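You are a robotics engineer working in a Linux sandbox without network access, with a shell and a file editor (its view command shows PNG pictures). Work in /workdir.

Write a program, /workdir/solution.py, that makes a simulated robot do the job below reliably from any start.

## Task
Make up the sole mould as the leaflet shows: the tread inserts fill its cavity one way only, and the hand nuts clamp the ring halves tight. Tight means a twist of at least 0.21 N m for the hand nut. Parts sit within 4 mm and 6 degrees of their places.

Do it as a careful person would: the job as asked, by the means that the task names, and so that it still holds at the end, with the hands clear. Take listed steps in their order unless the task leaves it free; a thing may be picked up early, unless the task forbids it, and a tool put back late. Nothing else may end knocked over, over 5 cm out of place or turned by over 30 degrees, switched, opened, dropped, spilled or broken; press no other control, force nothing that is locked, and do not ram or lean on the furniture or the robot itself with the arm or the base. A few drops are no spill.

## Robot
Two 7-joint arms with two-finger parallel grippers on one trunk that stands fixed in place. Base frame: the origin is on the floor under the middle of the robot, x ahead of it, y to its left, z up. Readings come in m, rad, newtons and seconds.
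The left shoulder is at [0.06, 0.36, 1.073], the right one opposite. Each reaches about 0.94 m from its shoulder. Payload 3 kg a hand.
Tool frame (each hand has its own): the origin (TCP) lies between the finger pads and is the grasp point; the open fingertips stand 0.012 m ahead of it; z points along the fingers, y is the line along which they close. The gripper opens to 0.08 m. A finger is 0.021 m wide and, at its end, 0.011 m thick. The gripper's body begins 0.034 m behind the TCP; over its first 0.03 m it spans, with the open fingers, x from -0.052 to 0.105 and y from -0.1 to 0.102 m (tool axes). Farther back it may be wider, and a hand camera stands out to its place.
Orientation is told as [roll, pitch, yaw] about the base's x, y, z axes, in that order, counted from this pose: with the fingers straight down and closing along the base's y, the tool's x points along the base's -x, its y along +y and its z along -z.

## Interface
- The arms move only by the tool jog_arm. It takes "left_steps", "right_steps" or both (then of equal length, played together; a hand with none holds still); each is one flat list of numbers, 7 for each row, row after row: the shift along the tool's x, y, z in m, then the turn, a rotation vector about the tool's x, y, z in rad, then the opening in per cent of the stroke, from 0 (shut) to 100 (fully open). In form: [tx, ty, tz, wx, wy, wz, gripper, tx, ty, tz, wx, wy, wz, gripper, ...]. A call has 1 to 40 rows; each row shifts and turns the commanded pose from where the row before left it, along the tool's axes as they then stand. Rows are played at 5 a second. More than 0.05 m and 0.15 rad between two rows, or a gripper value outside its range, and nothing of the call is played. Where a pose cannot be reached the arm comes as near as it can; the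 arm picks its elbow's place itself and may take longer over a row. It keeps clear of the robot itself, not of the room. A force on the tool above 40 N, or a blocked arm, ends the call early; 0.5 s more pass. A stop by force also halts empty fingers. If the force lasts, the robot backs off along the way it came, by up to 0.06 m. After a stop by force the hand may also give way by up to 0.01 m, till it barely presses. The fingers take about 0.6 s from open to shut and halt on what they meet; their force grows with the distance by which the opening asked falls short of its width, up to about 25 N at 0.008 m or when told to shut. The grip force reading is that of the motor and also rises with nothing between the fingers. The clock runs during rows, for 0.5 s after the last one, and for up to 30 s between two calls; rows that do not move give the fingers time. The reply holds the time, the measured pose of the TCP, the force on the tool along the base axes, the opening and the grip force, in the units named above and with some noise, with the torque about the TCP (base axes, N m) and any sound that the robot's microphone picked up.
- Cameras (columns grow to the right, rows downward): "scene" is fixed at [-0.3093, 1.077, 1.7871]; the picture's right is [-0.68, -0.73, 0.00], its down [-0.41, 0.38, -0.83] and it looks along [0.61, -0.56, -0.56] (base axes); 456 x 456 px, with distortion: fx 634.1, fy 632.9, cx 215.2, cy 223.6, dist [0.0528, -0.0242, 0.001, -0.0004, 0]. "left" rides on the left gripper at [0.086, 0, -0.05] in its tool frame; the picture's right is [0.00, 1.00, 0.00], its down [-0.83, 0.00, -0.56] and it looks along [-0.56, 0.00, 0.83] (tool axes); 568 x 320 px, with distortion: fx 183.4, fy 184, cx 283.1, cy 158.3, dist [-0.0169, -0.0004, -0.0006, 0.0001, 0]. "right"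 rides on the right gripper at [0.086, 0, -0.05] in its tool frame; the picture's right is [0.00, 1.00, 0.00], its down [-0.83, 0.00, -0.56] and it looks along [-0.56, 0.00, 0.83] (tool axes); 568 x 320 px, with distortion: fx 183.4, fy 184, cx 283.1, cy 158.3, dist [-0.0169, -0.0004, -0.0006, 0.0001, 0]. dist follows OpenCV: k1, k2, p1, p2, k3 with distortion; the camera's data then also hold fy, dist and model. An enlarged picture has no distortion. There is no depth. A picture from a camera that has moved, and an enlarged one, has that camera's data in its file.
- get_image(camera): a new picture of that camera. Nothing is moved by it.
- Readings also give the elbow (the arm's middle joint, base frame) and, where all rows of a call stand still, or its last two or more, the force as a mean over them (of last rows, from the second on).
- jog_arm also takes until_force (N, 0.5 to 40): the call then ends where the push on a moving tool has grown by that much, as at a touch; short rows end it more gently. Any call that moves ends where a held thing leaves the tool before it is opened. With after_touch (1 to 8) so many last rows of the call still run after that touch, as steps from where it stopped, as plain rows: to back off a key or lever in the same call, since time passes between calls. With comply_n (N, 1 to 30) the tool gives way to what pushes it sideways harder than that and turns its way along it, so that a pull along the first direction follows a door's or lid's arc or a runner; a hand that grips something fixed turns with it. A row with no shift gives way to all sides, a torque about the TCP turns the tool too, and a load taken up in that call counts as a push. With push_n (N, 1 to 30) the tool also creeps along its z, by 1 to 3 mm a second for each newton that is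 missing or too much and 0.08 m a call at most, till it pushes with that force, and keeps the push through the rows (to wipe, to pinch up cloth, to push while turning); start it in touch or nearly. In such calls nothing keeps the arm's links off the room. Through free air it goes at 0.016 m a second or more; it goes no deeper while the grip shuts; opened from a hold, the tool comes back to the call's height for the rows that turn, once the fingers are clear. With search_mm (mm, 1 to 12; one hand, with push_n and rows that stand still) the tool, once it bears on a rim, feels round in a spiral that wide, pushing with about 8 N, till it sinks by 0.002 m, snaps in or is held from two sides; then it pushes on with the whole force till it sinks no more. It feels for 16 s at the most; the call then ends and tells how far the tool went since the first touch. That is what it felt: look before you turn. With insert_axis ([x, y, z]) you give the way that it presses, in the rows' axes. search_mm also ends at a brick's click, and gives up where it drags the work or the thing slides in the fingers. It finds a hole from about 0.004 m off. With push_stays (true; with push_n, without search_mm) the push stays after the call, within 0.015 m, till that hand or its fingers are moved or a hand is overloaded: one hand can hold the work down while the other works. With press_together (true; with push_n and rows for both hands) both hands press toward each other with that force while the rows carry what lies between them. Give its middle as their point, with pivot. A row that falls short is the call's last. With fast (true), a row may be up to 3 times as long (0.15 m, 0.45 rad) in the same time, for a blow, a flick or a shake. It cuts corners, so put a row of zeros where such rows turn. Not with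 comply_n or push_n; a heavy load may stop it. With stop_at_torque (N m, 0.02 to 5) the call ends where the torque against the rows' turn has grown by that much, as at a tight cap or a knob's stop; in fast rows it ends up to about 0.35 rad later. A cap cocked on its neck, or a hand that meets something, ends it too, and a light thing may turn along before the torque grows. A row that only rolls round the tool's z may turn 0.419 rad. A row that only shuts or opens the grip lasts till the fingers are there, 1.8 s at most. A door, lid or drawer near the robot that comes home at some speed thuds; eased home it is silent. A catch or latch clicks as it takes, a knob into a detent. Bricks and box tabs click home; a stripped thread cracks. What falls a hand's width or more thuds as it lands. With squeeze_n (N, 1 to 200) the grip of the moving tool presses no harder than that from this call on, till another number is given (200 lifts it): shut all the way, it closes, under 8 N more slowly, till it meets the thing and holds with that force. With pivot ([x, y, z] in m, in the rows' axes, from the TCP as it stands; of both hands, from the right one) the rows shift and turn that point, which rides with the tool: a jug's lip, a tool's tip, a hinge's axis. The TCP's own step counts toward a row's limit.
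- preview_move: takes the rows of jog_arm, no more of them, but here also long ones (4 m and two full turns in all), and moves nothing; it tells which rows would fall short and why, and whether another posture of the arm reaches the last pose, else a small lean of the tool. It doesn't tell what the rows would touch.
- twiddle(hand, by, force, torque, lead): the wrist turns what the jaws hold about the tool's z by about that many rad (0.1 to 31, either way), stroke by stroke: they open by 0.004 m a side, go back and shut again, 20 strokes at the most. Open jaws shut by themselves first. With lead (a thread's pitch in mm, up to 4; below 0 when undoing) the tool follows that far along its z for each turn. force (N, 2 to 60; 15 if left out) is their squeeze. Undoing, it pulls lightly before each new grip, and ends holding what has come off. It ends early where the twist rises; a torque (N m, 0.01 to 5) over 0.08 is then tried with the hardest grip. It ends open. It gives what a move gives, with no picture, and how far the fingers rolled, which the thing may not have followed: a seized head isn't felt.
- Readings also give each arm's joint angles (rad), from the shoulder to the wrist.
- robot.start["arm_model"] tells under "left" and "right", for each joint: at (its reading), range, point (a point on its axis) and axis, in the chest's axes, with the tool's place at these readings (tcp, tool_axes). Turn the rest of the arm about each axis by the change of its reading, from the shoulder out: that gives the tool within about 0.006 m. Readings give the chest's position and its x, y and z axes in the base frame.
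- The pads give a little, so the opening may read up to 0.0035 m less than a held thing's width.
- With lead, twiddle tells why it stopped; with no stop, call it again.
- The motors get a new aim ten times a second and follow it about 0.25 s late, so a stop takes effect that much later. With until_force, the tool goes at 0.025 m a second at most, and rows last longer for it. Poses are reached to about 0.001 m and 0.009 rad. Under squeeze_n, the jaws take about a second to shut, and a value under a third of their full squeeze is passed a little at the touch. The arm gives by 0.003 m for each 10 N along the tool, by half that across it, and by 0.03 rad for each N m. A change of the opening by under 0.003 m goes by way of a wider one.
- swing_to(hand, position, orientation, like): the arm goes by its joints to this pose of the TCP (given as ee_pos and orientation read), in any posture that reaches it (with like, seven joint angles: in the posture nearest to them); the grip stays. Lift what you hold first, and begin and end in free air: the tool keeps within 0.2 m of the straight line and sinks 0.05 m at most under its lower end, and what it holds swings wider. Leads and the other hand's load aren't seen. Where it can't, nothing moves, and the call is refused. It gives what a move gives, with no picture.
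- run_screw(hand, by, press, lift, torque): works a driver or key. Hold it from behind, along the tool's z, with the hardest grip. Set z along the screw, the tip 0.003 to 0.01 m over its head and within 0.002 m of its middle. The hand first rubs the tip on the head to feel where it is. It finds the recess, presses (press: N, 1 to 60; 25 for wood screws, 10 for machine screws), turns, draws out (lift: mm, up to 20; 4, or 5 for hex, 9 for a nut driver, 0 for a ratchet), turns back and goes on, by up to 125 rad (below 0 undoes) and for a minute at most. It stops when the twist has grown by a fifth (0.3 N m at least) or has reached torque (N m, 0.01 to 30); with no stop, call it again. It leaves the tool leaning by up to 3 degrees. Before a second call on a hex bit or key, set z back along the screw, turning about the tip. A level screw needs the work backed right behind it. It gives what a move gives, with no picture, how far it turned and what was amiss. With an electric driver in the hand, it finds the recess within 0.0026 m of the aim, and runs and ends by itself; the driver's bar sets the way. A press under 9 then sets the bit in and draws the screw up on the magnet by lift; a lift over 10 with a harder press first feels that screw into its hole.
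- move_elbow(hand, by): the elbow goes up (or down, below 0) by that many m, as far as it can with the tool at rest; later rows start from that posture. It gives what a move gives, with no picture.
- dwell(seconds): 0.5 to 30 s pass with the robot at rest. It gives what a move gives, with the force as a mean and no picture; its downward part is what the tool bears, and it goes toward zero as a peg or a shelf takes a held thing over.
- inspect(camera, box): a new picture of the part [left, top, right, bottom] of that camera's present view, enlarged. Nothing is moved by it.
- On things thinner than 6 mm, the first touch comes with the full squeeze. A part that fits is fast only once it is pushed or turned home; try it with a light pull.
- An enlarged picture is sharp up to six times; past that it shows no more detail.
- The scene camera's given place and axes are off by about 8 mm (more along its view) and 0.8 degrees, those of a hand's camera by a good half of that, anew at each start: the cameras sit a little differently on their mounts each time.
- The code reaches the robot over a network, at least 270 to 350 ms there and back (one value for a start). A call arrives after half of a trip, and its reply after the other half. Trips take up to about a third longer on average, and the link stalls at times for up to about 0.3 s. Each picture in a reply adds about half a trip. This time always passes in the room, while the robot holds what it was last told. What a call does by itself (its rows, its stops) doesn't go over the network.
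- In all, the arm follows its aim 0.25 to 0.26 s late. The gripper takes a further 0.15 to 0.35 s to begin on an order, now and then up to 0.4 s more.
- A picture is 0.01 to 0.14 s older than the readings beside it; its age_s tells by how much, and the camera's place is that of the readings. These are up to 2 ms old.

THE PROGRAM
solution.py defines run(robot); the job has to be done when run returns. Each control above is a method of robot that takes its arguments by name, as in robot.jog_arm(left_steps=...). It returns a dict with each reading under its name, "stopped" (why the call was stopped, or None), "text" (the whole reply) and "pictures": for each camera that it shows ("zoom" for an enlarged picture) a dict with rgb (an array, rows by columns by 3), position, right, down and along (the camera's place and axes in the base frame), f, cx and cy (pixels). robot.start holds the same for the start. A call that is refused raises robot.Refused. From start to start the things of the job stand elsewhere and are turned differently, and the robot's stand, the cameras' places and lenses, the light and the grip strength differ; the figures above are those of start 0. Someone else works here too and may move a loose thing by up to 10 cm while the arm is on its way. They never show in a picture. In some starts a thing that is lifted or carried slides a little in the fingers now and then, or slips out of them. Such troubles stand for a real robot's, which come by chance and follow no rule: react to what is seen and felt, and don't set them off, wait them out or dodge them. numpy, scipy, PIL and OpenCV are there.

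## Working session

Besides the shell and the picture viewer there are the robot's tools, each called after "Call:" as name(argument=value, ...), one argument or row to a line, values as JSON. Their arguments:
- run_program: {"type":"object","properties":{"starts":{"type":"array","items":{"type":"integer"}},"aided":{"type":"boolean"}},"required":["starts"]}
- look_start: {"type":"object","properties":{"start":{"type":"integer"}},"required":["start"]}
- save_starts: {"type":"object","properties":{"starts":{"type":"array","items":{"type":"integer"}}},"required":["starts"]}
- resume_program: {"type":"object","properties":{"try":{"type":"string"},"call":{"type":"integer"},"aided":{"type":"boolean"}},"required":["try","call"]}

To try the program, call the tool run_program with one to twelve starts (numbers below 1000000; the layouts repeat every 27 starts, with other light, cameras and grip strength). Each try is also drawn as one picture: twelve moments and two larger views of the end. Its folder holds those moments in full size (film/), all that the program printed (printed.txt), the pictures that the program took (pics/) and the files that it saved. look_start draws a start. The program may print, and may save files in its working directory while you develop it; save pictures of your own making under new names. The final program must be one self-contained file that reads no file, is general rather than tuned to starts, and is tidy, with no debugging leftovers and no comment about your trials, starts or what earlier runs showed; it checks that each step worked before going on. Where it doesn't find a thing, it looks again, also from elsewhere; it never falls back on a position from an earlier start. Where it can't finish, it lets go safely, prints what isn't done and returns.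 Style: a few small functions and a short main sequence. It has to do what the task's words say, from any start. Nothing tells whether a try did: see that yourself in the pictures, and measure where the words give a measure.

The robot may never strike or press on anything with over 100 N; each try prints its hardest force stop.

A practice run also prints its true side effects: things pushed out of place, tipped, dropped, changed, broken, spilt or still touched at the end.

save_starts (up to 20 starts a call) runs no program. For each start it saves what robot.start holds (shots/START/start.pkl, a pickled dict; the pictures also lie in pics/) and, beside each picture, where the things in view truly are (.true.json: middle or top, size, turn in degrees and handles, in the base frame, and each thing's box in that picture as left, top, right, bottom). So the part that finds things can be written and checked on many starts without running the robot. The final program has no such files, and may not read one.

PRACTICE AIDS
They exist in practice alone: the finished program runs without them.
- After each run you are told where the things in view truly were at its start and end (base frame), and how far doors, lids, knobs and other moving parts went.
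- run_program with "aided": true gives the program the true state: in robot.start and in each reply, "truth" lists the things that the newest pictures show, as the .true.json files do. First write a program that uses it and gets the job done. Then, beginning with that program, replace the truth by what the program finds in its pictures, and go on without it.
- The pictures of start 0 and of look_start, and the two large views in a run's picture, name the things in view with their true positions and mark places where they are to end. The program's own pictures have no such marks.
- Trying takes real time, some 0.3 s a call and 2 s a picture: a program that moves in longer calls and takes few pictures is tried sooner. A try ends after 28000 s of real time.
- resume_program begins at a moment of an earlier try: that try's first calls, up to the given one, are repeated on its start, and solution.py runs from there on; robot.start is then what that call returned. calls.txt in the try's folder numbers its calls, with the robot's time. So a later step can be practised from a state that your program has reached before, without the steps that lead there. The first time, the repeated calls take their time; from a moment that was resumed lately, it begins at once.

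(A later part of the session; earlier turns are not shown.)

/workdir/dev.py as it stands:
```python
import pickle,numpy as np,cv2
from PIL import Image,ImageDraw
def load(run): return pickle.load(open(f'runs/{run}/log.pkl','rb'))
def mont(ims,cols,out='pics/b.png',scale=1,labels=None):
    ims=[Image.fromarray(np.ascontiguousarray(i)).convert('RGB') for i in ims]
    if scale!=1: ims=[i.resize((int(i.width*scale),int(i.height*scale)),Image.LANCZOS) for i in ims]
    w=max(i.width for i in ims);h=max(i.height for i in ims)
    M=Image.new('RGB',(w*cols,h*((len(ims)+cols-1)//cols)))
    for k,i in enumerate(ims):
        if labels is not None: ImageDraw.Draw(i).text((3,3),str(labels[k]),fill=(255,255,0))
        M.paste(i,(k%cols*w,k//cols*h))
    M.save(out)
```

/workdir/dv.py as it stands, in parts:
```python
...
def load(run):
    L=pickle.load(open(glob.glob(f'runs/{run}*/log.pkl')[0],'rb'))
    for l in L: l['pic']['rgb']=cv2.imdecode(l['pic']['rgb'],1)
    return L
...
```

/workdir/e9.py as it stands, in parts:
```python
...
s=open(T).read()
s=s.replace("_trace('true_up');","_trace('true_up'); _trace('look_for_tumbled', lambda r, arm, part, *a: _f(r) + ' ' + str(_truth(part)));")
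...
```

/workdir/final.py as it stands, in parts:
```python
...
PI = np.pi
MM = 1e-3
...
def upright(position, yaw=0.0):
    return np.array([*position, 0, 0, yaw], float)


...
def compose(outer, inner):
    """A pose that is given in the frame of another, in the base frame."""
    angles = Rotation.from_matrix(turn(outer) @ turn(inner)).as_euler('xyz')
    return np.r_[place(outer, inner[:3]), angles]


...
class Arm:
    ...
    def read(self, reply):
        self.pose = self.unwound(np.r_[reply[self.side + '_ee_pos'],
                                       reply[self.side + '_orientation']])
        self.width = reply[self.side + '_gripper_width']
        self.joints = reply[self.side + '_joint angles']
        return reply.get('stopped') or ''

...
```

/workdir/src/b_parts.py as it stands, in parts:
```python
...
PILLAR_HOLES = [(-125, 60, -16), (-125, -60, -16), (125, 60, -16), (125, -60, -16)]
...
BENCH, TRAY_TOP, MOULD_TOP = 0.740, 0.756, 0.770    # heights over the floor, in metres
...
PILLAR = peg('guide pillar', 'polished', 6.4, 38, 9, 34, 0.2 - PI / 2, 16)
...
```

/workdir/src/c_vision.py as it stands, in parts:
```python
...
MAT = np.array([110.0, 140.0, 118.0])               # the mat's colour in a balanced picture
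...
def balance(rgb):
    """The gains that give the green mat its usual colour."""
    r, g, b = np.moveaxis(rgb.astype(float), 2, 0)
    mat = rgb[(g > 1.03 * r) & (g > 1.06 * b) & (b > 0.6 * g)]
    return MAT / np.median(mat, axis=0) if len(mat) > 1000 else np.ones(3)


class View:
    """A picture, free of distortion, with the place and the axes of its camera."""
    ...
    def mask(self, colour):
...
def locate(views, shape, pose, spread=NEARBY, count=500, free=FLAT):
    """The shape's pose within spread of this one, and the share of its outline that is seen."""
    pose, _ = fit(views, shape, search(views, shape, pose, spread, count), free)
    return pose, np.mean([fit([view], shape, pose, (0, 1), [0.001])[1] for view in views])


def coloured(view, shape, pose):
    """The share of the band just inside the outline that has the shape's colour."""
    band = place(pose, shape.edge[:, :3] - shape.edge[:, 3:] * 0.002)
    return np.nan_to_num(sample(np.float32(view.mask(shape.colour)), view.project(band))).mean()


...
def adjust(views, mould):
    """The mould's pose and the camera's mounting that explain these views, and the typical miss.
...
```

View /workdir/pics/b64.png

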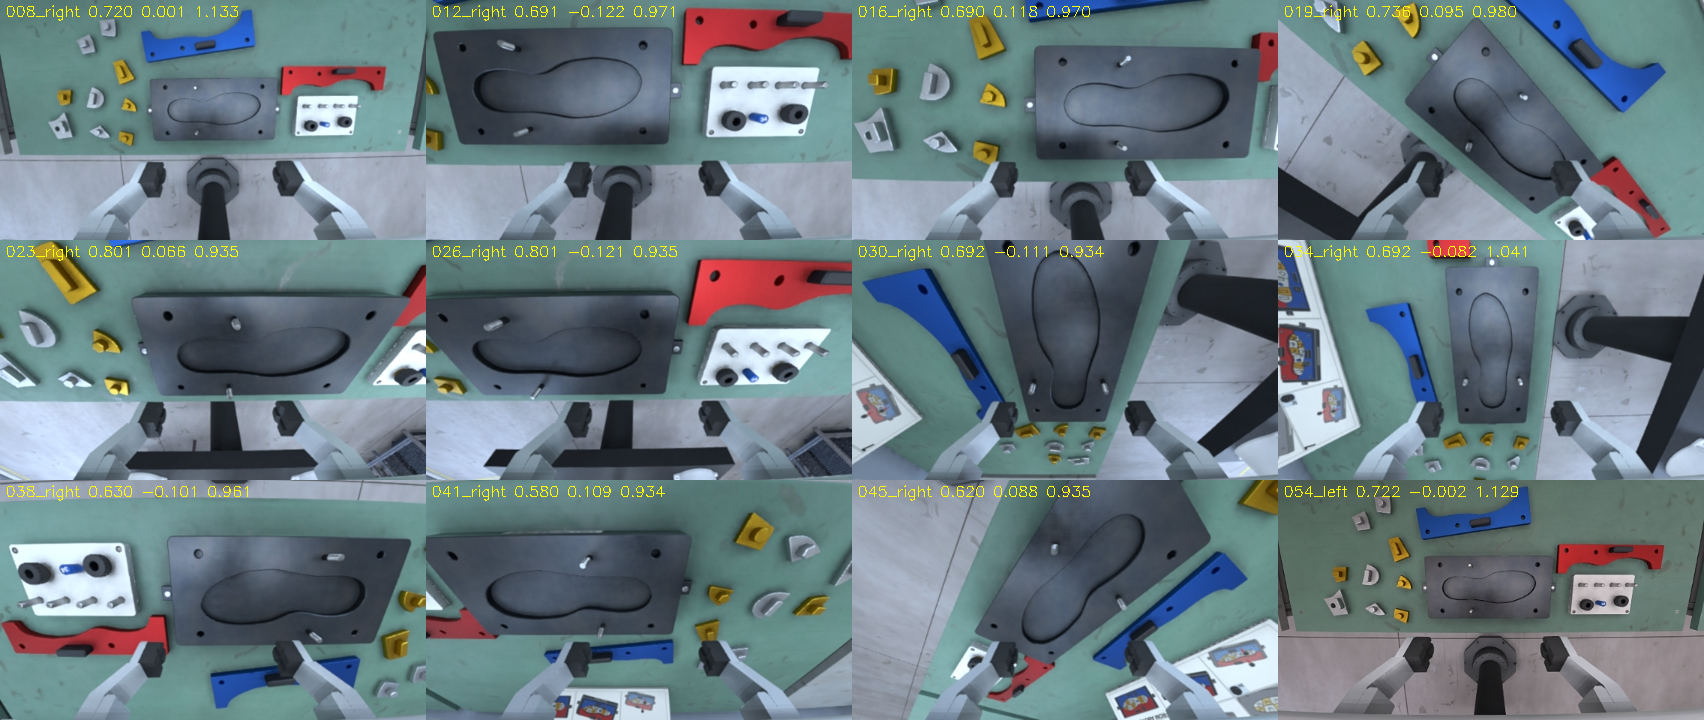

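View /workdir/pics/b57.png

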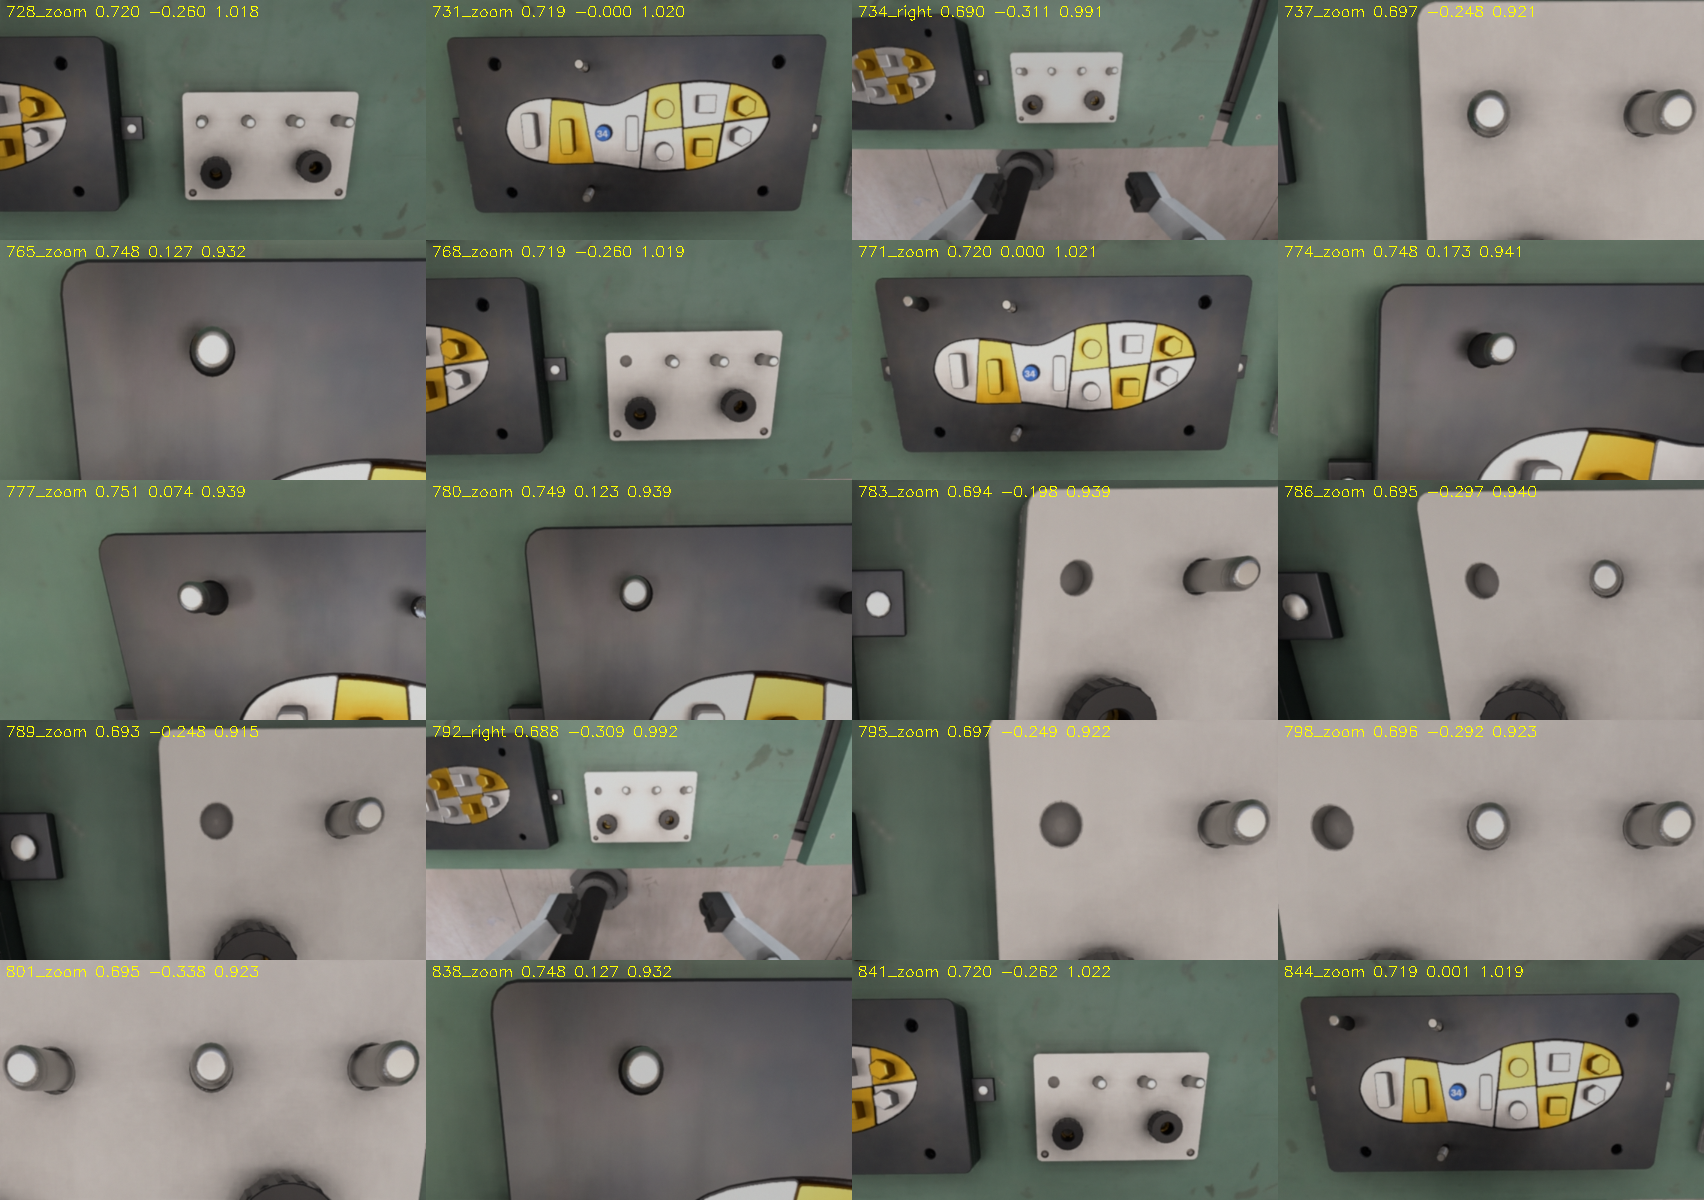

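```bash
cd /workdir && cat > u0.py <<'EOF'
exec(open('dv.py').read().split("if __name__")[0])
import json,os
def pic(p):
    j=json.load(open(p+'.json')); j['rgb']=cv2.imread(p+'.png')[...,::-1]; return j
def no(p): return int(os.path.basename(p).split('_')[0])
def pics(run,kind): return [p[:-4] for p in sorted(glob.glob(f'runs/{run}/pics/*_{kind}.png'),key=no)]
EOF
cat > u1.py <<'EOF'
exec(open('u0.py').read())
ps=[pic(p) for p in pics('044_start64','right')[1:12]]
for p in ps:
    rgb=p['rgb']; r,g,b=np.moveaxis(rgb.astype(float),2,0)
    m=(g>1.03*r)&(g>1.06*b)&(b>0.6*g); v=View(p,np.zeros(6),balance(rgb))
    m2=(g>1.15*r)&(b>0.6*g)&(g>0.9*b)
    print(m.sum(),balance(rgb),v.mask('mat').sum(), m2.sum(), np.median(rgb[m2],0))
views=[View(p,np.zeros(6),balance(p['rgb'])) for p in ps[1:]]
mo,mt,miss=adjust(views,upright((0.69,0,MOULD_TOP),-PI/2)); print(mo*1000,mt*1000,miss)
print('57')
w=[p for p in pics('044_start57','right') if no(p)<765][-1]; g=balance(pic(w)['rgb'])
v=View(pic('runs/044_start57/pics/765_zoom'),np.zeros(6),g); print(g, v.rgb[140:150,280:290].mean((0,1)))
p,q=locate([v],PILLAR,upright((0.75,0.125,0.754)),(0.006,0.006,0,0,0,0),3000,(0,1))
print(p*1000,q,coloured(v,PILLAR,p))
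ps=[pic(p) for p in pics('044_start57','right')[1:12]]
views=[View(p,np.zeros(6),balance(p['rgb'])) for p in ps[1:]]
mo,mt,miss=adjust(views,upright((0.69,0,MOULD_TOP),-PI/2)); print(mo*1000,mt*1000,miss)
v=View(pic('runs/044_start57/pics/765_zoom'),mt,g)
seat=compose(mo,upright(np.multiply(PILLAR_HOLES[0],MM)))
p,q=locate([v],PILLAR,seat,(0.003,0.003,0,0,0,0),2000,(0,1))
print(seat*1000,p*1000,q,coloured(v,PILLAR,p))
EOF
python3 u1.py
```

```text
548 [1. 1. 1.] 688 84714 [102. 139. 136.]
228 [1. 1. 1.] 234 53386 [ 94. 127. 127.]
961 [1. 1. 1.] 1208 78496 [ 98. 135. 131.]
455 [1. 1. 1.] 535 75830 [104. 142. 139.]
961 [1. 1. 1.] 967 73191 [107. 144. 142.]
305 [1. 1. 1.] 224 61823 [ 97. 130. 130.]
617 [1. 1. 1.] 902 58289 [ 91. 125. 122.]
453 [1. 1. 1.] 616 59360 [102. 140. 136.]
512 [1. 1. 1.] 808 85557 [106. 147. 143.]
955 [1. 1. 1.] 1207 102272 [ 94. 129. 127.]
292 [1. 1. 1.] 562 55019 [104. 143. 139.]
[  471.63     2.13   770.       0.       0.   -1582.85] [-1.62 -0.02  1.95  0.74 -1.09 13.61] 6.27718449204812e-11
57
[1.09 1.19 1.11] [230.56 251.4  234.4 ]
[750.77 126.73 754.     0.     0.     0.  ] 0.4772727272727273 0.010054155
[  689.3      0.66   770.       0.       0.   -1571.68] [-0.74 -3.62 11.48 -1.92  2.14  8.49] 0.16052927541330145
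[  749.41   125.6    754.       0.       0.   -1571.68] [  749.54   126.25   754.       0.       0.   -1571.68] 0.8863636363636364 0.017622514
```

Call:
save_starts(
  starts=[1000,1001,1002,1003,1004,1005,1006,1007,1008,1009,1010,1011,1012,1013,1014,1015,1016,1017,1018,1019],
)

```text
shots/1000: start.pkl, pics/000_scene.true.json, pics/000_right.true.json, pics/000_left.true.json
shots/1001: start.pkl, pics/000_scene.true.json, pics/000_right.true.json, pics/000_left.true.json
shots/1002: start.pkl, pics/000_scene.true.json, pics/000_right.true.json, pics/000_left.true.json
shots/1003: start.pkl, pics/000_scene.true.json, pics/000_right.true.json, pics/000_left.true.json
shots/1004: start.pkl, pics/000_scene.true.json, pics/000_right.true.json, pics/000_left.true.json
shots/1005: start.pkl, pics/000_scene.true.json, pics/000_right.true.json, pics/000_left.true.json
shots/1006: start.pkl, pics/000_scene.true.json, pics/000_right.true.json, pics/000_left.true.json
shots/1007: start.pkl, pics/000_scene.true.json, pics/000_right.true.json, pics/000_left.true.json
shots/1008: start.pkl, pics/000_scene.true.json, pics/000_right.true.json, pics/000_left.true.json
shots/1009: start.pkl, pics/000_scene.true.json, pics/000_right.true.json, pics/000_left.true.json
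shots/1010: start.pkl, pics/000_scene.true.json, pics/000_right.true.json, pics/000_left.true.json
shots/1011: start.pkl, pics/000_scene.true.json, pics/000_right.true.json, pics/000_left.true.json
shots/1012: start.pkl, pics/000_scene.true.json, pics/000_right.true.json, pics/000_left.true.json
shots/1013: start.pkl, pics/000_scene.true.json, pics/000_right.true.json, pics/000_left.true.json
shots/1014: start.pkl, pics/000_scene.true.json, pics/000_right.true.json, pics/000_left.true.json
shots/1015: start.pkl, pics/000_scene.true.json, pics/000_right.true.json, pics/000_left.true.json
shots/1016: start.pkl, pics/000_scene.true.json, pics/000_right.true.json, pics/000_left.true.json
shots/1017: start.pkl, pics/000_scene.true.json, pics/000_right.true.json, pics/000_left.true.json
shots/1018: start.pkl, pics/000_scene.true.json, pics/000_right.true.json, pics/000_left.true.json
shots/1019: start.pkl, pics/000_scene.true.json, pics/000_right.true.json, pics/000_left.true.json
```

```bash
cd /workdir && ls shots | tr '\n' ' ' && ls shots/1000 shots/1000/pics && head -c 1500 shots/1000/pics/*left*.true.json
```

```text
0 1 10 1000 1001 1002 1003 1004 1005 1006 1007 1008 1009 1010 1011 1012 1013 1014 1015 1016 1017 1018 1019 11 12 13 14 15 16 17 18 19 2 3 4 5 6 7 8 9 shots/1000:
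pics
start.pkl

shots/1000/pics:
000_left.json
000_left.png
000_left.true.json
000_right.json
000_right.png
000_right.true.json
000_scene.json
000_scene.png
000_scene.true.json
{"time_s": 0.0, "things": [{"name": "heel tip insert", "centre": [0.722, 0.331, 0.75], "size": [0.044, 0.059, 0.021], "yaw": 72.0, "tilt": 0, "foot_top_z": [0.74, 0.761], "box": [290, 164, 314, 185]}, {"name": "heel insert", "centre": [0.843, 0.251, 0.75], "size": [0.044, 0.06, 0.021], "yaw": -58.0, "tilt": 0, "foot_top_z": [0.74, 0.761], "box": [253, 199, 277, 218]}, {"name": "waist insert", "centre": [0.634, 0.417, 0.75], "size": [0.058, 0.072, 0.021], "yaw": -77.0, "tilt": 0, "foot_top_z": [0.74, 0.761], "box": [331, 123, 361, 157]}, {"name": "size plug", "centre": [0.645, -0.32, 0.767], "size": [0.014, 0.014, 0.022], "yaw": -83.0, "tilt": 0, "foot_top_z": [0.756, 0.778]}, {"name": "ball insert", "centre": [0.931, 0.32, 0.75], "size": [0.042, 0.041, 0.021], "yaw": 28.0, "tilt": 0, "foot_top_z": [0.74, 0.761], "box": [283, 223, 301, 236]}, {"name": "ball insert", "centre": [0.648, 0.25, 0.75], "size": [0.035, 0.043, 0.021], "yaw": -35.0, "tilt": 0, "foot_top_z": [0.74, 0.761], "box": [251, 133, 273, 156]}, {"name": "tread insert", "centre": [0.739, 0.42, 0.75], "size": [0.036, 0.044, 0.021], "yaw": -116.0, "tilt": 0, "foot_top_z": [0.74, 0.761], "box": [326, 171, 348, 188]}, {"name": "tread insert", "centre": [0.833, 0.336, 0.75], "size": [0.044, 0.04, 0.021], "yaw": 157.0, "tilt": 0, "foot_top_z": [0.74, 0.761], "box": [289, 199, 308, 214]}, {"name": "toe insert", "centre": [0.61, 0.324, 0.75], "size": [0.045, 0.041, 0.021], "yaw": -126.0, "tilt": 0, "foot_top_z": [0.74, 0
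```

Call:
save_starts(
  starts=[1020,1021,1022,1023,1024,1025,1026,1027,1028,1029,1030,1031,1032,1033,1034,1035,1036,1037,1038,1039],
)

```text
shots/1020: start.pkl, pics/000_scene.true.json, pics/000_right.true.json, pics/000_left.true.json
shots/1021: start.pkl, pics/000_scene.true.json, pics/000_right.true.json, pics/000_left.true.json
shots/1022: start.pkl, pics/000_scene.true.json, pics/000_right.true.json, pics/000_left.true.json
shots/1023: start.pkl, pics/000_scene.true.json, pics/000_right.true.json, pics/000_left.true.json
shots/1024: start.pkl, pics/000_scene.true.json, pics/000_right.true.json, pics/000_left.true.json
shots/1025: start.pkl, pics/000_scene.true.json, pics/000_right.true.json, pics/000_left.true.json
shots/1026: start.pkl, pics/000_scene.true.json, pics/000_right.true.json, pics/000_left.true.json
shots/1027: start.pkl, pics/000_scene.true.json, pics/000_right.true.json, pics/000_left.true.json
shots/1028: start.pkl, pics/000_scene.true.json, pics/000_right.true.json, pics/000_left.true.json
shots/1029: start.pkl, pics/000_scene.true.json, pics/000_right.true.json, pics/000_left.true.json
shots/1030: start.pkl, pics/000_scene.true.json, pics/000_right.true.json, pics/000_left.true.json
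shots/1031: start.pkl, pics/000_scene.true.json, pics/000_right.true.json, pics/000_left.true.json
shots/1032: start.pkl, pics/000_scene.true.json, pics/000_right.true.json, pics/000_left.true.json
shots/1033: start.pkl, pics/000_scene.true.json, pics/000_right.true.json, pics/000_left.true.json
shots/1034: start.pkl, pics/000_scene.true.json, pics/000_right.true.json, pics/000_left.true.json
shots/1035: start.pkl, pics/000_scene.true.json, pics/000_right.true.json, pics/000_left.true.json
shots/1036: start.pkl, pics/000_scene.true.json, pics/000_right.true.json, pics/000_left.true.json
shots/1037: start.pkl, pics/000_scene.true.json, pics/000_right.true.json, pics/000_left.true.json
shots/1038: start.pkl, pics/000_scene.true.json, pics/000_right.true.json, pics/000_left.true.json
shots/1039: start.pkl, pics/000_scene.true.json, pics/000_right.true.json, pics/000_left.true.json
```

Call:
save_starts(
  starts=[1040,1041,1042,1043,1044,1045,1046,1047,1048,1049,1050,1051,1052,1053,1054,1055,1056,1057,1058,1059],
)

```text
shots/1040: start.pkl, pics/000_scene.true.json, pics/000_right.true.json, pics/000_left.true.json
shots/1041: start.pkl, pics/000_scene.true.json, pics/000_right.true.json, pics/000_left.true.json
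shots/1042: start.pkl, pics/000_scene.true.json, pics/000_right.true.json, pics/000_left.true.json
shots/1043: start.pkl, pics/000_scene.true.json, pics/000_right.true.json, pics/000_left.true.json
shots/1044: start.pkl, pics/000_scene.true.json, pics/000_right.true.json, pics/000_left.true.json
shots/1045: start.pkl, pics/000_scene.true.json, pics/000_right.true.json, pics/000_left.true.json
shots/1046: start.pkl, pics/000_scene.true.json, pics/000_right.true.json, pics/000_left.true.json
shots/1047: start.pkl, pics/000_scene.true.json, pics/000_right.true.json, pics/000_left.true.json
shots/1048: start.pkl, pics/000_scene.true.json, pics/000_right.true.json, pics/000_left.true.json
shots/1049: start.pkl, pics/000_scene.true.json, pics/000_right.true.json, pics/000_left.true.json
shots/1050: start.pkl, pics/000_scene.true.json, pics/000_right.true.json, pics/000_left.true.json
shots/1051: start.pkl, pics/000_scene.true.json, pics/000_right.true.json, pics/000_left.true.json
shots/1052: start.pkl, pics/000_scene.true.json, pics/000_right.true.json, pics/000_left.true.json
shots/1053: start.pkl, pics/000_scene.true.json, pics/000_right.true.json, pics/000_left.true.json
shots/1054: start.pkl, pics/000_scene.true.json, pics/000_right.true.json, pics/000_left.true.json
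shots/1055: start.pkl, pics/000_scene.true.json, pics/000_right.true.json, pics/000_left.true.json
shots/1056: start.pkl, pics/000_scene.true.json, pics/000_right.true.json, pics/000_left.true.json
shots/1057: start.pkl, pics/000_scene.true.json, pics/000_right.true.json, pics/000_left.true.json
shots/1058: start.pkl, pics/000_scene.true.json, pics/000_right.true.json, pics/000_left.true.json
shots/1059: start.pkl, pics/000_scene.true.json, pics/000_right.true.json, pics/000_left.true.json
```

Call:
save_starts(
  starts=[1060,1061,1062,1063,1064,1065,1066,1067,1068,1069,1070,1071,1072,1073,1074,1075,1076,1077,1078,1079],
)

```text
shots/1060: start.pkl, pics/000_scene.true.json, pics/000_right.true.json, pics/000_left.true.json
shots/1061: start.pkl, pics/000_scene.true.json, pics/000_right.true.json, pics/000_left.true.json
shots/1062: start.pkl, pics/000_scene.true.json, pics/000_right.true.json, pics/000_left.true.json
shots/1063: start.pkl, pics/000_scene.true.json, pics/000_right.true.json, pics/000_left.true.json
shots/1064: start.pkl, pics/000_scene.true.json, pics/000_right.true.json, pics/000_left.true.json
shots/1065: start.pkl, pics/000_scene.true.json, pics/000_right.true.json, pics/000_left.true.json
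shots/1066: start.pkl, pics/000_scene.true.json, pics/000_right.true.json, pics/000_left.true.json
shots/1067: start.pkl, pics/000_scene.true.json, pics/000_right.true.json, pics/000_left.true.json
shots/1068: start.pkl, pics/000_scene.true.json, pics/000_right.true.json, pics/000_left.true.json
shots/1069: start.pkl, pics/000_scene.true.json, pics/000_right.true.json, pics/000_left.true.json
shots/1070: start.pkl, pics/000_scene.true.json, pics/000_right.true.json, pics/000_left.true.json
shots/1071: start.pkl, pics/000_scene.true.json, pics/000_right.true.json, pics/000_left.true.json
shots/1072: start.pkl, pics/000_scene.true.json, pics/000_right.true.json, pics/000_left.true.json
shots/1073: start.pkl, pics/000_scene.true.json, pics/000_right.true.json, pics/000_left.true.json
shots/1074: start.pkl, pics/000_scene.true.json, pics/000_right.true.json, pics/000_left.true.json
shots/1075: start.pkl, pics/000_scene.true.json, pics/000_right.true.json, pics/000_left.true.json
shots/1076: start.pkl, pics/000_scene.true.json, pics/000_right.true.json, pics/000_left.true.json
shots/1077: start.pkl, pics/000_scene.true.json, pics/000_right.true.json, pics/000_left.true.json
shots/1078: start.pkl, pics/000_scene.true.json, pics/000_right.true.json, pics/000_left.true.json
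shots/1079: start.pkl, pics/000_scene.true.json, pics/000_right.true.json, pics/000_left.true.json
```

```bash
cd /workdir && cat > u2.py <<'EOF'
exec(open('u0.py').read())
rows=[];ims=[]
ps=[p[:-4] for p in sorted(glob.glob('shots/*/pics/000_[lr]*.png'))]+[p[:-4] for p in sorted(glob.glob('runs/04[34]*/pics/000_[lr]*.png'))]
for p in ps:
    rgb=pic(p)['rgb']; r,g,b=np.moveaxis(rgb.astype(float),2,0)+1
    m=(g>1.03*r)&(g>1.06*b)&(b>0.6*g)
    m2=(g*g>1.2*r*b)&(b>0.6*g)&(r>0.55*g)&(g>50)
    c=np.median(rgb[m2],0)
    rows.append((c[0]/c[1],c[2]/c[1],c[1],m.sum(),m2.sum()))
rows=np.array(rows); print(len(rows)); print(np.percentile(rows,[0,1,5,25,50,75,95,99,100],axis=0))
sel=[rows[:,0].argmin(),rows[:,0].argmax(),rows[:,1].argmin(),rows[:,1].argmax(),rows[:,2].argmin(),rows[:,2].argmax(),(rows[:,0]*rows[:,1]).argmin(),(rows[:,0]*rows[:,1]).argmax(),rows[:,4].argmin()]
mont([pic(ps[i])['rgb'].copy() for i in sel],3,scale=1,labels=[ps[i][5:]+str(rows[i,:3]) for i in sel])
EOF
python3 u2.py; grep -n "def mont" -A14 dev.py
```

```text
248
[[    0.72     0.79    91.     576.   11375.  ]
 [    0.76     0.82   100.41 16366.36 25693.3 ]
 [    0.78     0.83   112.   36647.15 38137.95]
 [    0.8      0.85   121.   43342.5  44325.75]
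 [    0.82     0.87   130.   53722.5  55574.5 ]
 [    0.84     0.89   141.   68618.25 69677.75]
 [    0.87     0.92   158.   83623.25 83154.9 ]
 [    0.89     0.94   174.   89039.22 88140.42]
 [    0.94     0.98   250.   92151.   90423.  ]]
4:def mont(ims,cols,out='pics/b.png',scale=1,labels=None):
5-    ims=[Image.fromarray(np.ascontiguousarray(i)).convert('RGB') for i in ims]
6-    if scale!=1: ims=[i.resize((int(i.width*scale),int(i.height*scale)),Image.LANCZOS) for i in ims]
7-    w=max(i.width for i in ims);h=max(i.height for i in ims)
8-    M=Image.new('RGB',(w*cols,h*((len(ims)+cols-1)//cols)))
9-    for k,i in enumerate(ims):
10-        if labels is not None: ImageDraw.Draw(i).text((3,3),str(labels[k]),fill=(255,255,0))
11-        M.paste(i,(k%cols*w,k//cols*h))
12-    M.save(out)
```

View /workdir/pics/b.png

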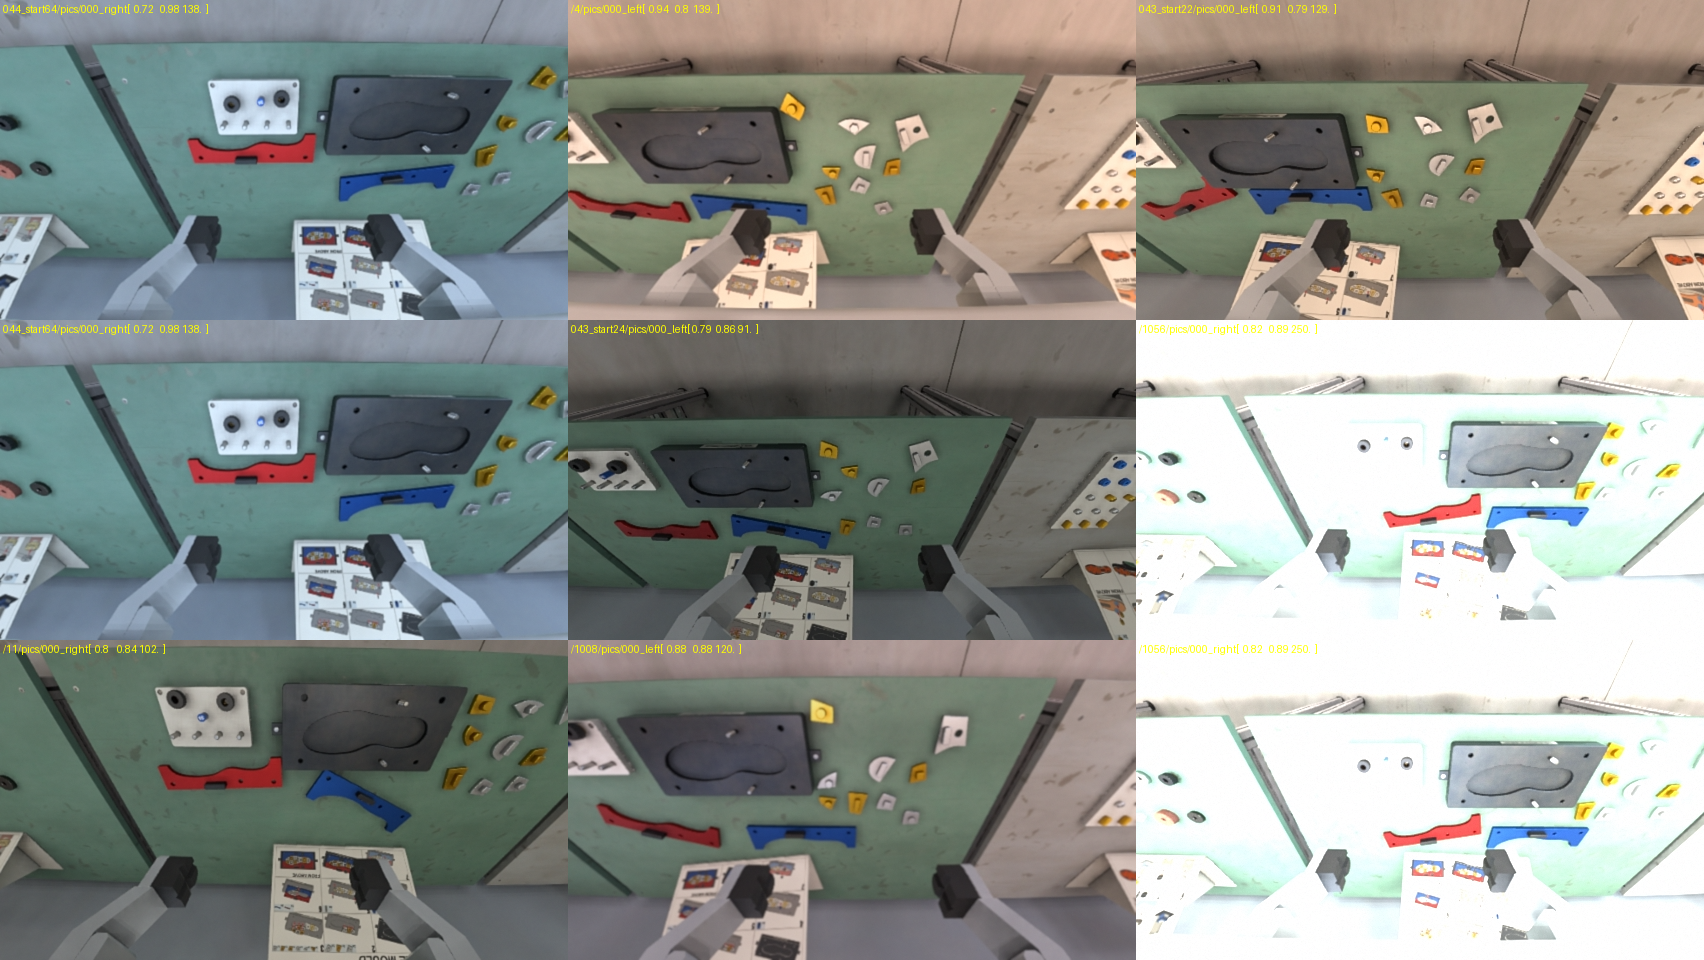

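```bash
cd /workdir && cat > u3.py <<'EOF'
exec(open('u0.py').read())
out=[]
for run in sorted(glob.glob('runs/0[34]*_start*'))[-60:]:
    for side in('left','right'):
        ps=pics(run[5:],side)
        m=[np.median(cv2.imread(p+'.png')[::4,::4,1]) for p in ps]
        if len(m)>3: out.append((np.median(m),min(m),max(m),len(m),run[5:],side))
out.sort(key=lambda o:-o[2])
for o in out[:8]+out[-3:]: print(o)
print(sum(o[3] for o in out))
ps=[p[:-4] for p in sorted(glob.glob('shots/*/pics/000_*.png'))]
m=[(np.median(cv2.imread(p+'.png')[::4,::4,1]),p) for p in ps]; m.sort(); print(m[-6:],m[:3])
print([x for x in m if '1056' in x[1]])
print(open('shots/1056/pics/000_right.json').read())
z=[]
for run in sorted(glob.glob('runs/04[34]*_start*')):
    for p in pics(run[5:],'zoom'):
        z.append(((cv2.imread(p+'.png',cv2.IMREAD_REDUCED_COLOR_4).min(2)>250).mean(),p))
z.sort(); print(len(z),z[-12:])
mont([pic(p)['rgb'].copy() for _,p in z[-12:]],4,scale=0.7,labels=[p[5:] for _,p in z[-12:]])
EOF
python3 u3.py
```

```text
(np.float64(182.0), np.float64(163.0), np.float64(203.0), 22, '042_start42', 'left')
(np.float64(159.5), np.float64(136.0), np.float64(189.0), 14, '041_start4', 'right')
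(np.float64(166.0), np.float64(137.0), np.float64(185.0), 21, '039_start4', 'right')
(np.float64(157.5), np.float64(120.0), np.float64(185.0), 22, '042_start7', 'right')
(np.float64(145.0), np.float64(119.0), np.float64(182.0), 21, '042_start30', 'right')
(np.float64(158.0), np.float64(127.0), np.float64(179.0), 21, '043_start26', 'right')
(np.float64(152.0), np.float64(129.0), np.float64(179.0), 21, '044_start59', 'right')
(np.float64(156.5), np.float64(135.0), np.float64(177.0), 12, '038_start4', 'right')
(np.float64(111.5), np.float64(93.0), np.float64(126.0), 22, '044_start64', 'left')
(np.float64(108.5), np.float64(83.0), np.float64(124.0), 28, '044_start59', 'left')
(np.float64(95.0), np.float64(75.0), np.float64(105.0), 24, '043_start24', 'left')
2491
[(np.float64(164.0), 'shots/1040/pics/000_left'), (np.float64(167.0), 'shots/7/pics/000_left'), (np.float64(170.0), 'shots/7/pics/000_right'), (np.float64(177.0), 'shots/1006/pics/000_left'), (np.float64(177.0), 'shots/4/pics/000_right'), (np.float64(255.0), 'shots/1056/pics/000_right')] [(np.float64(100.0), 'shots/11/pics/000_right'), (np.float64(100.0), 'shots/18/pics/000_left'), (np.float64(101.0), 'shots/1031/pics/000_left')]
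[(np.float64(146.0), 'shots/1056/pics/000_left'), (np.float64(147.0), 'shots/1056/pics/000_scene'), (np.float64(255.0), 'shots/1056/pics/000_right')]
{"position": [0.4863, -0.2346, 1.1353], "right": [-0.0004, 1.0, -0.0017], "down": [0.8277, 0.0012, 0.5611], "along": [0.5611, -0.0012, -0.8277], "f": 183.4, "cx": 283.1, "cy": 158.3, "fy": 184.0, "dist": [-0.0169, -0.0004, -0.0006, 0.0001, 0], "model": "radial", "age_s": 0.029}
3884 [(np.float64(0.3178819753966839), 'runs/043_start26/pics/667_zoom'), (np.float64(0.34729898377607415), 'runs/043_start26/pics/670_zoom'), (np.float64(0.4101444107684079), 'runs/044_start62/pics/704_zoom'), (np.float64(0.47628810839721875), 'runs/043_start22/pics/756_zoom'), (np.float64(0.5016045640934212), 'runs/043_start22/pics/800_zoom'), (np.float64(0.5721162417543234), 'runs/043_start22/pics/999_zoom'), (np.float64(0.5759493670886076), 'runs/043_start22/pics/849_zoom'), (np.float64(0.6240862898912463), 'runs/043_start22/pics/1002_zoom'), (np.float64(0.625423426635764), 'runs/044_start66/pics/858_zoom'), (np.float64(0.6650918167231236), 'runs/043_start22/pics/1009_zoom'), (np.float64(0.8354430379746836), 'runs/043_start22/pics/852_zoom'), (np.float64(0.8584417899803887), 'runs/043_start22/pics/855_zoom')]
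```

View /workdir/pics/b.png

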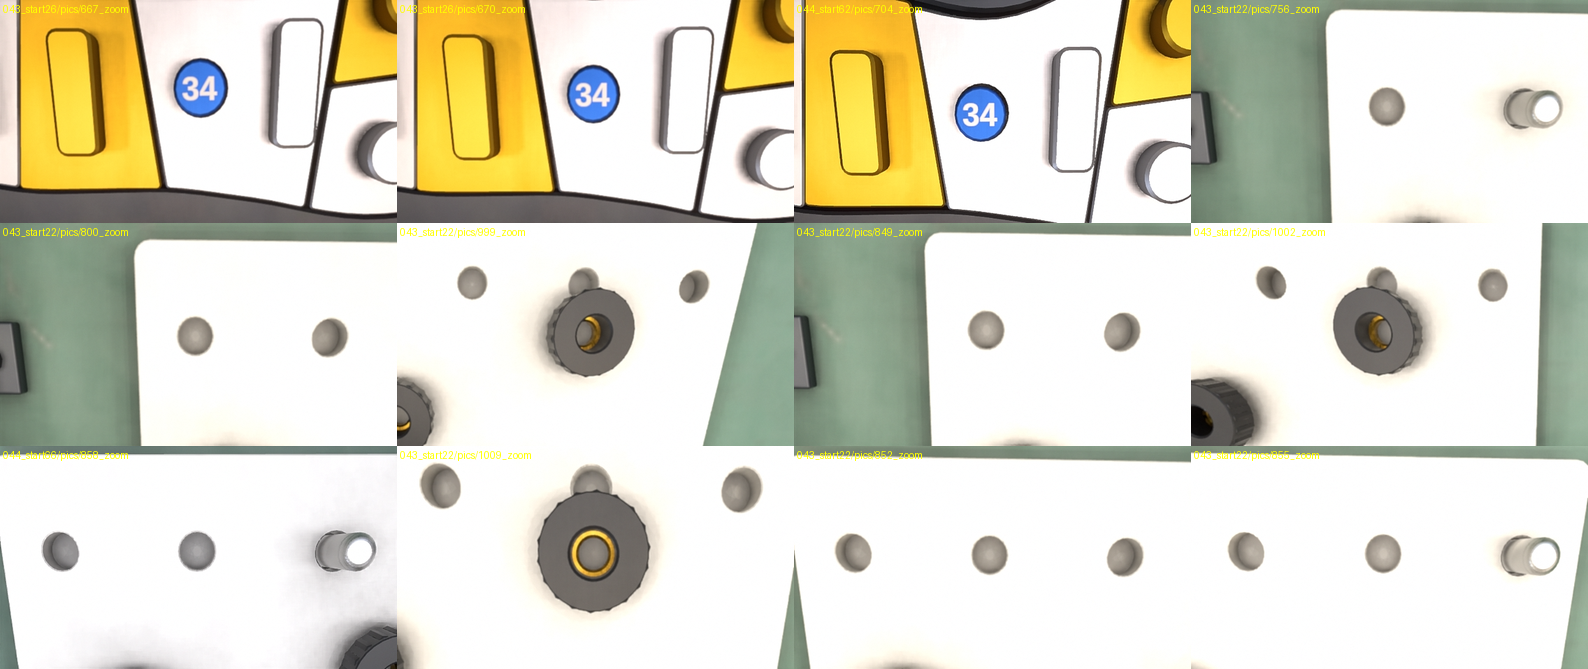

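```bash
cd /workdir && cat > u4.py <<'EOF'
exec(open('u0.py').read())
def bal2(rgb):
    r, g, b = np.moveaxis(rgb.astype(float), 2, 0)
    mat = rgb[(g * g > 1.15 * r * b) & (b > 0.6 * g) & (r > 0.55 * g)]
    return MAT / np.median(mat, axis=0) if len(mat) > 1000 else np.ones(3)
D=[]
for run in sorted(glob.glob('runs/04[34]*_start*')):
    for side in('left','right'):
        for p in pics(run[5:],side)[::2]:
            rgb=cv2.imread(p+'.png')[...,::-1]; D.append((abs(bal2(rgb)/balance(rgb)-1).max(),p))
D.sort(); print(len(D),np.percentile([d[0] for d in D],[50,90,95,99])*100,[(round(a,3),b[5:]) for a,b in D[-14:]])
C={}
for p in [p[:-4] for p in sorted(glob.glob('shots/*/pics/000_[lr]*.png'))]:
    if '1056' in p: continue
    P=pic(p); g=bal2(P['rgb']); rgb=np.minimum(P['rgb']*g,255*g.min())
    for t in json.load(open(p+'.true.json'))['things']:
        if 'box' not in t: continue
        l,tp,r,b=t['box']
        if min(l,tp)<15 or r>553 or b>305: continue
        px=rgb[tp:b,l:r].reshape(-1,3)+1; R,G,B=px.T
        i=KEY.get(tuple(t['size'][:2])); 
        col=PARTS[i].colour if i is not None else t['name']
        if col=='silver': s=(R+B)>np.percentile(R+B,80)
        elif col=='yellow': s=R-B>np.percentile(R-B,80)
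        elif col=='blue': s=B-R>np.percentile(B-R,85)
        elif col=='red': s=R-G>np.percentile(R-G,85)
        elif 'tray' in col: s=(R+B)>np.percentile(R+B,60)
        elif 'nut' in col: s=G<np.percentile(G,40)
        else: s=G>0
        if not s.any(): continue
        c=np.median(px[s],0); C.setdefault(col+(' plug' if i==11 else ''),[]).append((c[0]/c[1],c[2]/c[1],c[2]/c[0],c[1]))
for k,v in C.items(): print(k,len(v),'r/g b/g b/r g'); print(np.percentile(v,[0,2,50,98,100],axis=0).T)
EOF
python3 u4.py
```

```text
549 [0.   0.95 1.01 7.44] [(np.float64(0.011), '043_start46/pics/027_right'), (np.float64(0.011), '043_start22/pics/034_right'), (np.float64(0.011), '043_start23/pics/034_right'), (np.float64(0.011), '044_start59/pics/079_left'), (np.float64(0.012), '043_start24/pics/102_left'), (np.float64(0.016), '043_start43/pics/704_right'), (np.float64(0.016), '043_start43/pics/1046_right'), (np.float64(0.019), '044_start64/pics/086_left'), (np.float64(0.126), '044_start64/pics/000_right'), (np.float64(0.134), '044_start64/pics/026_right'), (np.float64(0.139), '044_start64/pics/034_right'), (np.float64(0.151), '044_start64/pics/019_right'), (np.float64(0.17), '044_start64/pics/012_right'), (np.float64(0.17), '044_start64/pics/041_right')]
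silver 858 r/g b/g b/r g
[[  0.91   0.93   0.96   1.     1.01]
 [  0.91   0.92   0.94   0.98   1.  ]
 [  0.92   0.94   0.98   1.03   1.06]
 [128.71 139.03 165.38 252.76 278.59]]
yellow 750 r/g b/g b/r g
[[  1.09   1.18   1.26   1.33   1.35]
 [  0.19   0.21   0.26   0.32   0.49]
 [  0.14   0.16   0.21   0.27   0.4 ]
 [ 82.48  91.59 119.47 203.43 227.33]]
guide pillar 605 r/g b/g b/r g
[[  0.82   0.88   0.97   1.     1.01]
 [  0.86   0.89   0.94   0.98   1.  ]
 [  0.91   0.93   0.97   1.04   1.08]
 [143.09 152.21 188.47 219.02 233.72]]
blue 198 r/g b/g b/r g
[[ 0.43  0.46  0.5   0.55  0.7 ]
 [ 1.57  1.76  1.84  1.92  1.96]
 [ 2.23  3.22  3.72  4.15  4.46]
 [57.45 61.8  73.95 84.59 88.21]]
red 167 r/g b/g b/r g
[[ 2.5   2.58  3.63  4.1   4.18]
 [ 0.93  0.94  0.99  1.07  1.09]
 [ 0.23  0.24  0.27  0.4   0.41]
 [34.13 35.6  42.56 56.02 60.5 ]]
blue plug 129 r/g b/g b/r g
[[  0.43   0.46   0.69   0.83   0.85]
 [  1.3    1.33   1.58   1.91   1.93]
 [  1.52   1.6    2.29   4.03   4.31]
 [ 59.33  62.08 111.09 160.75 171.43]]
```

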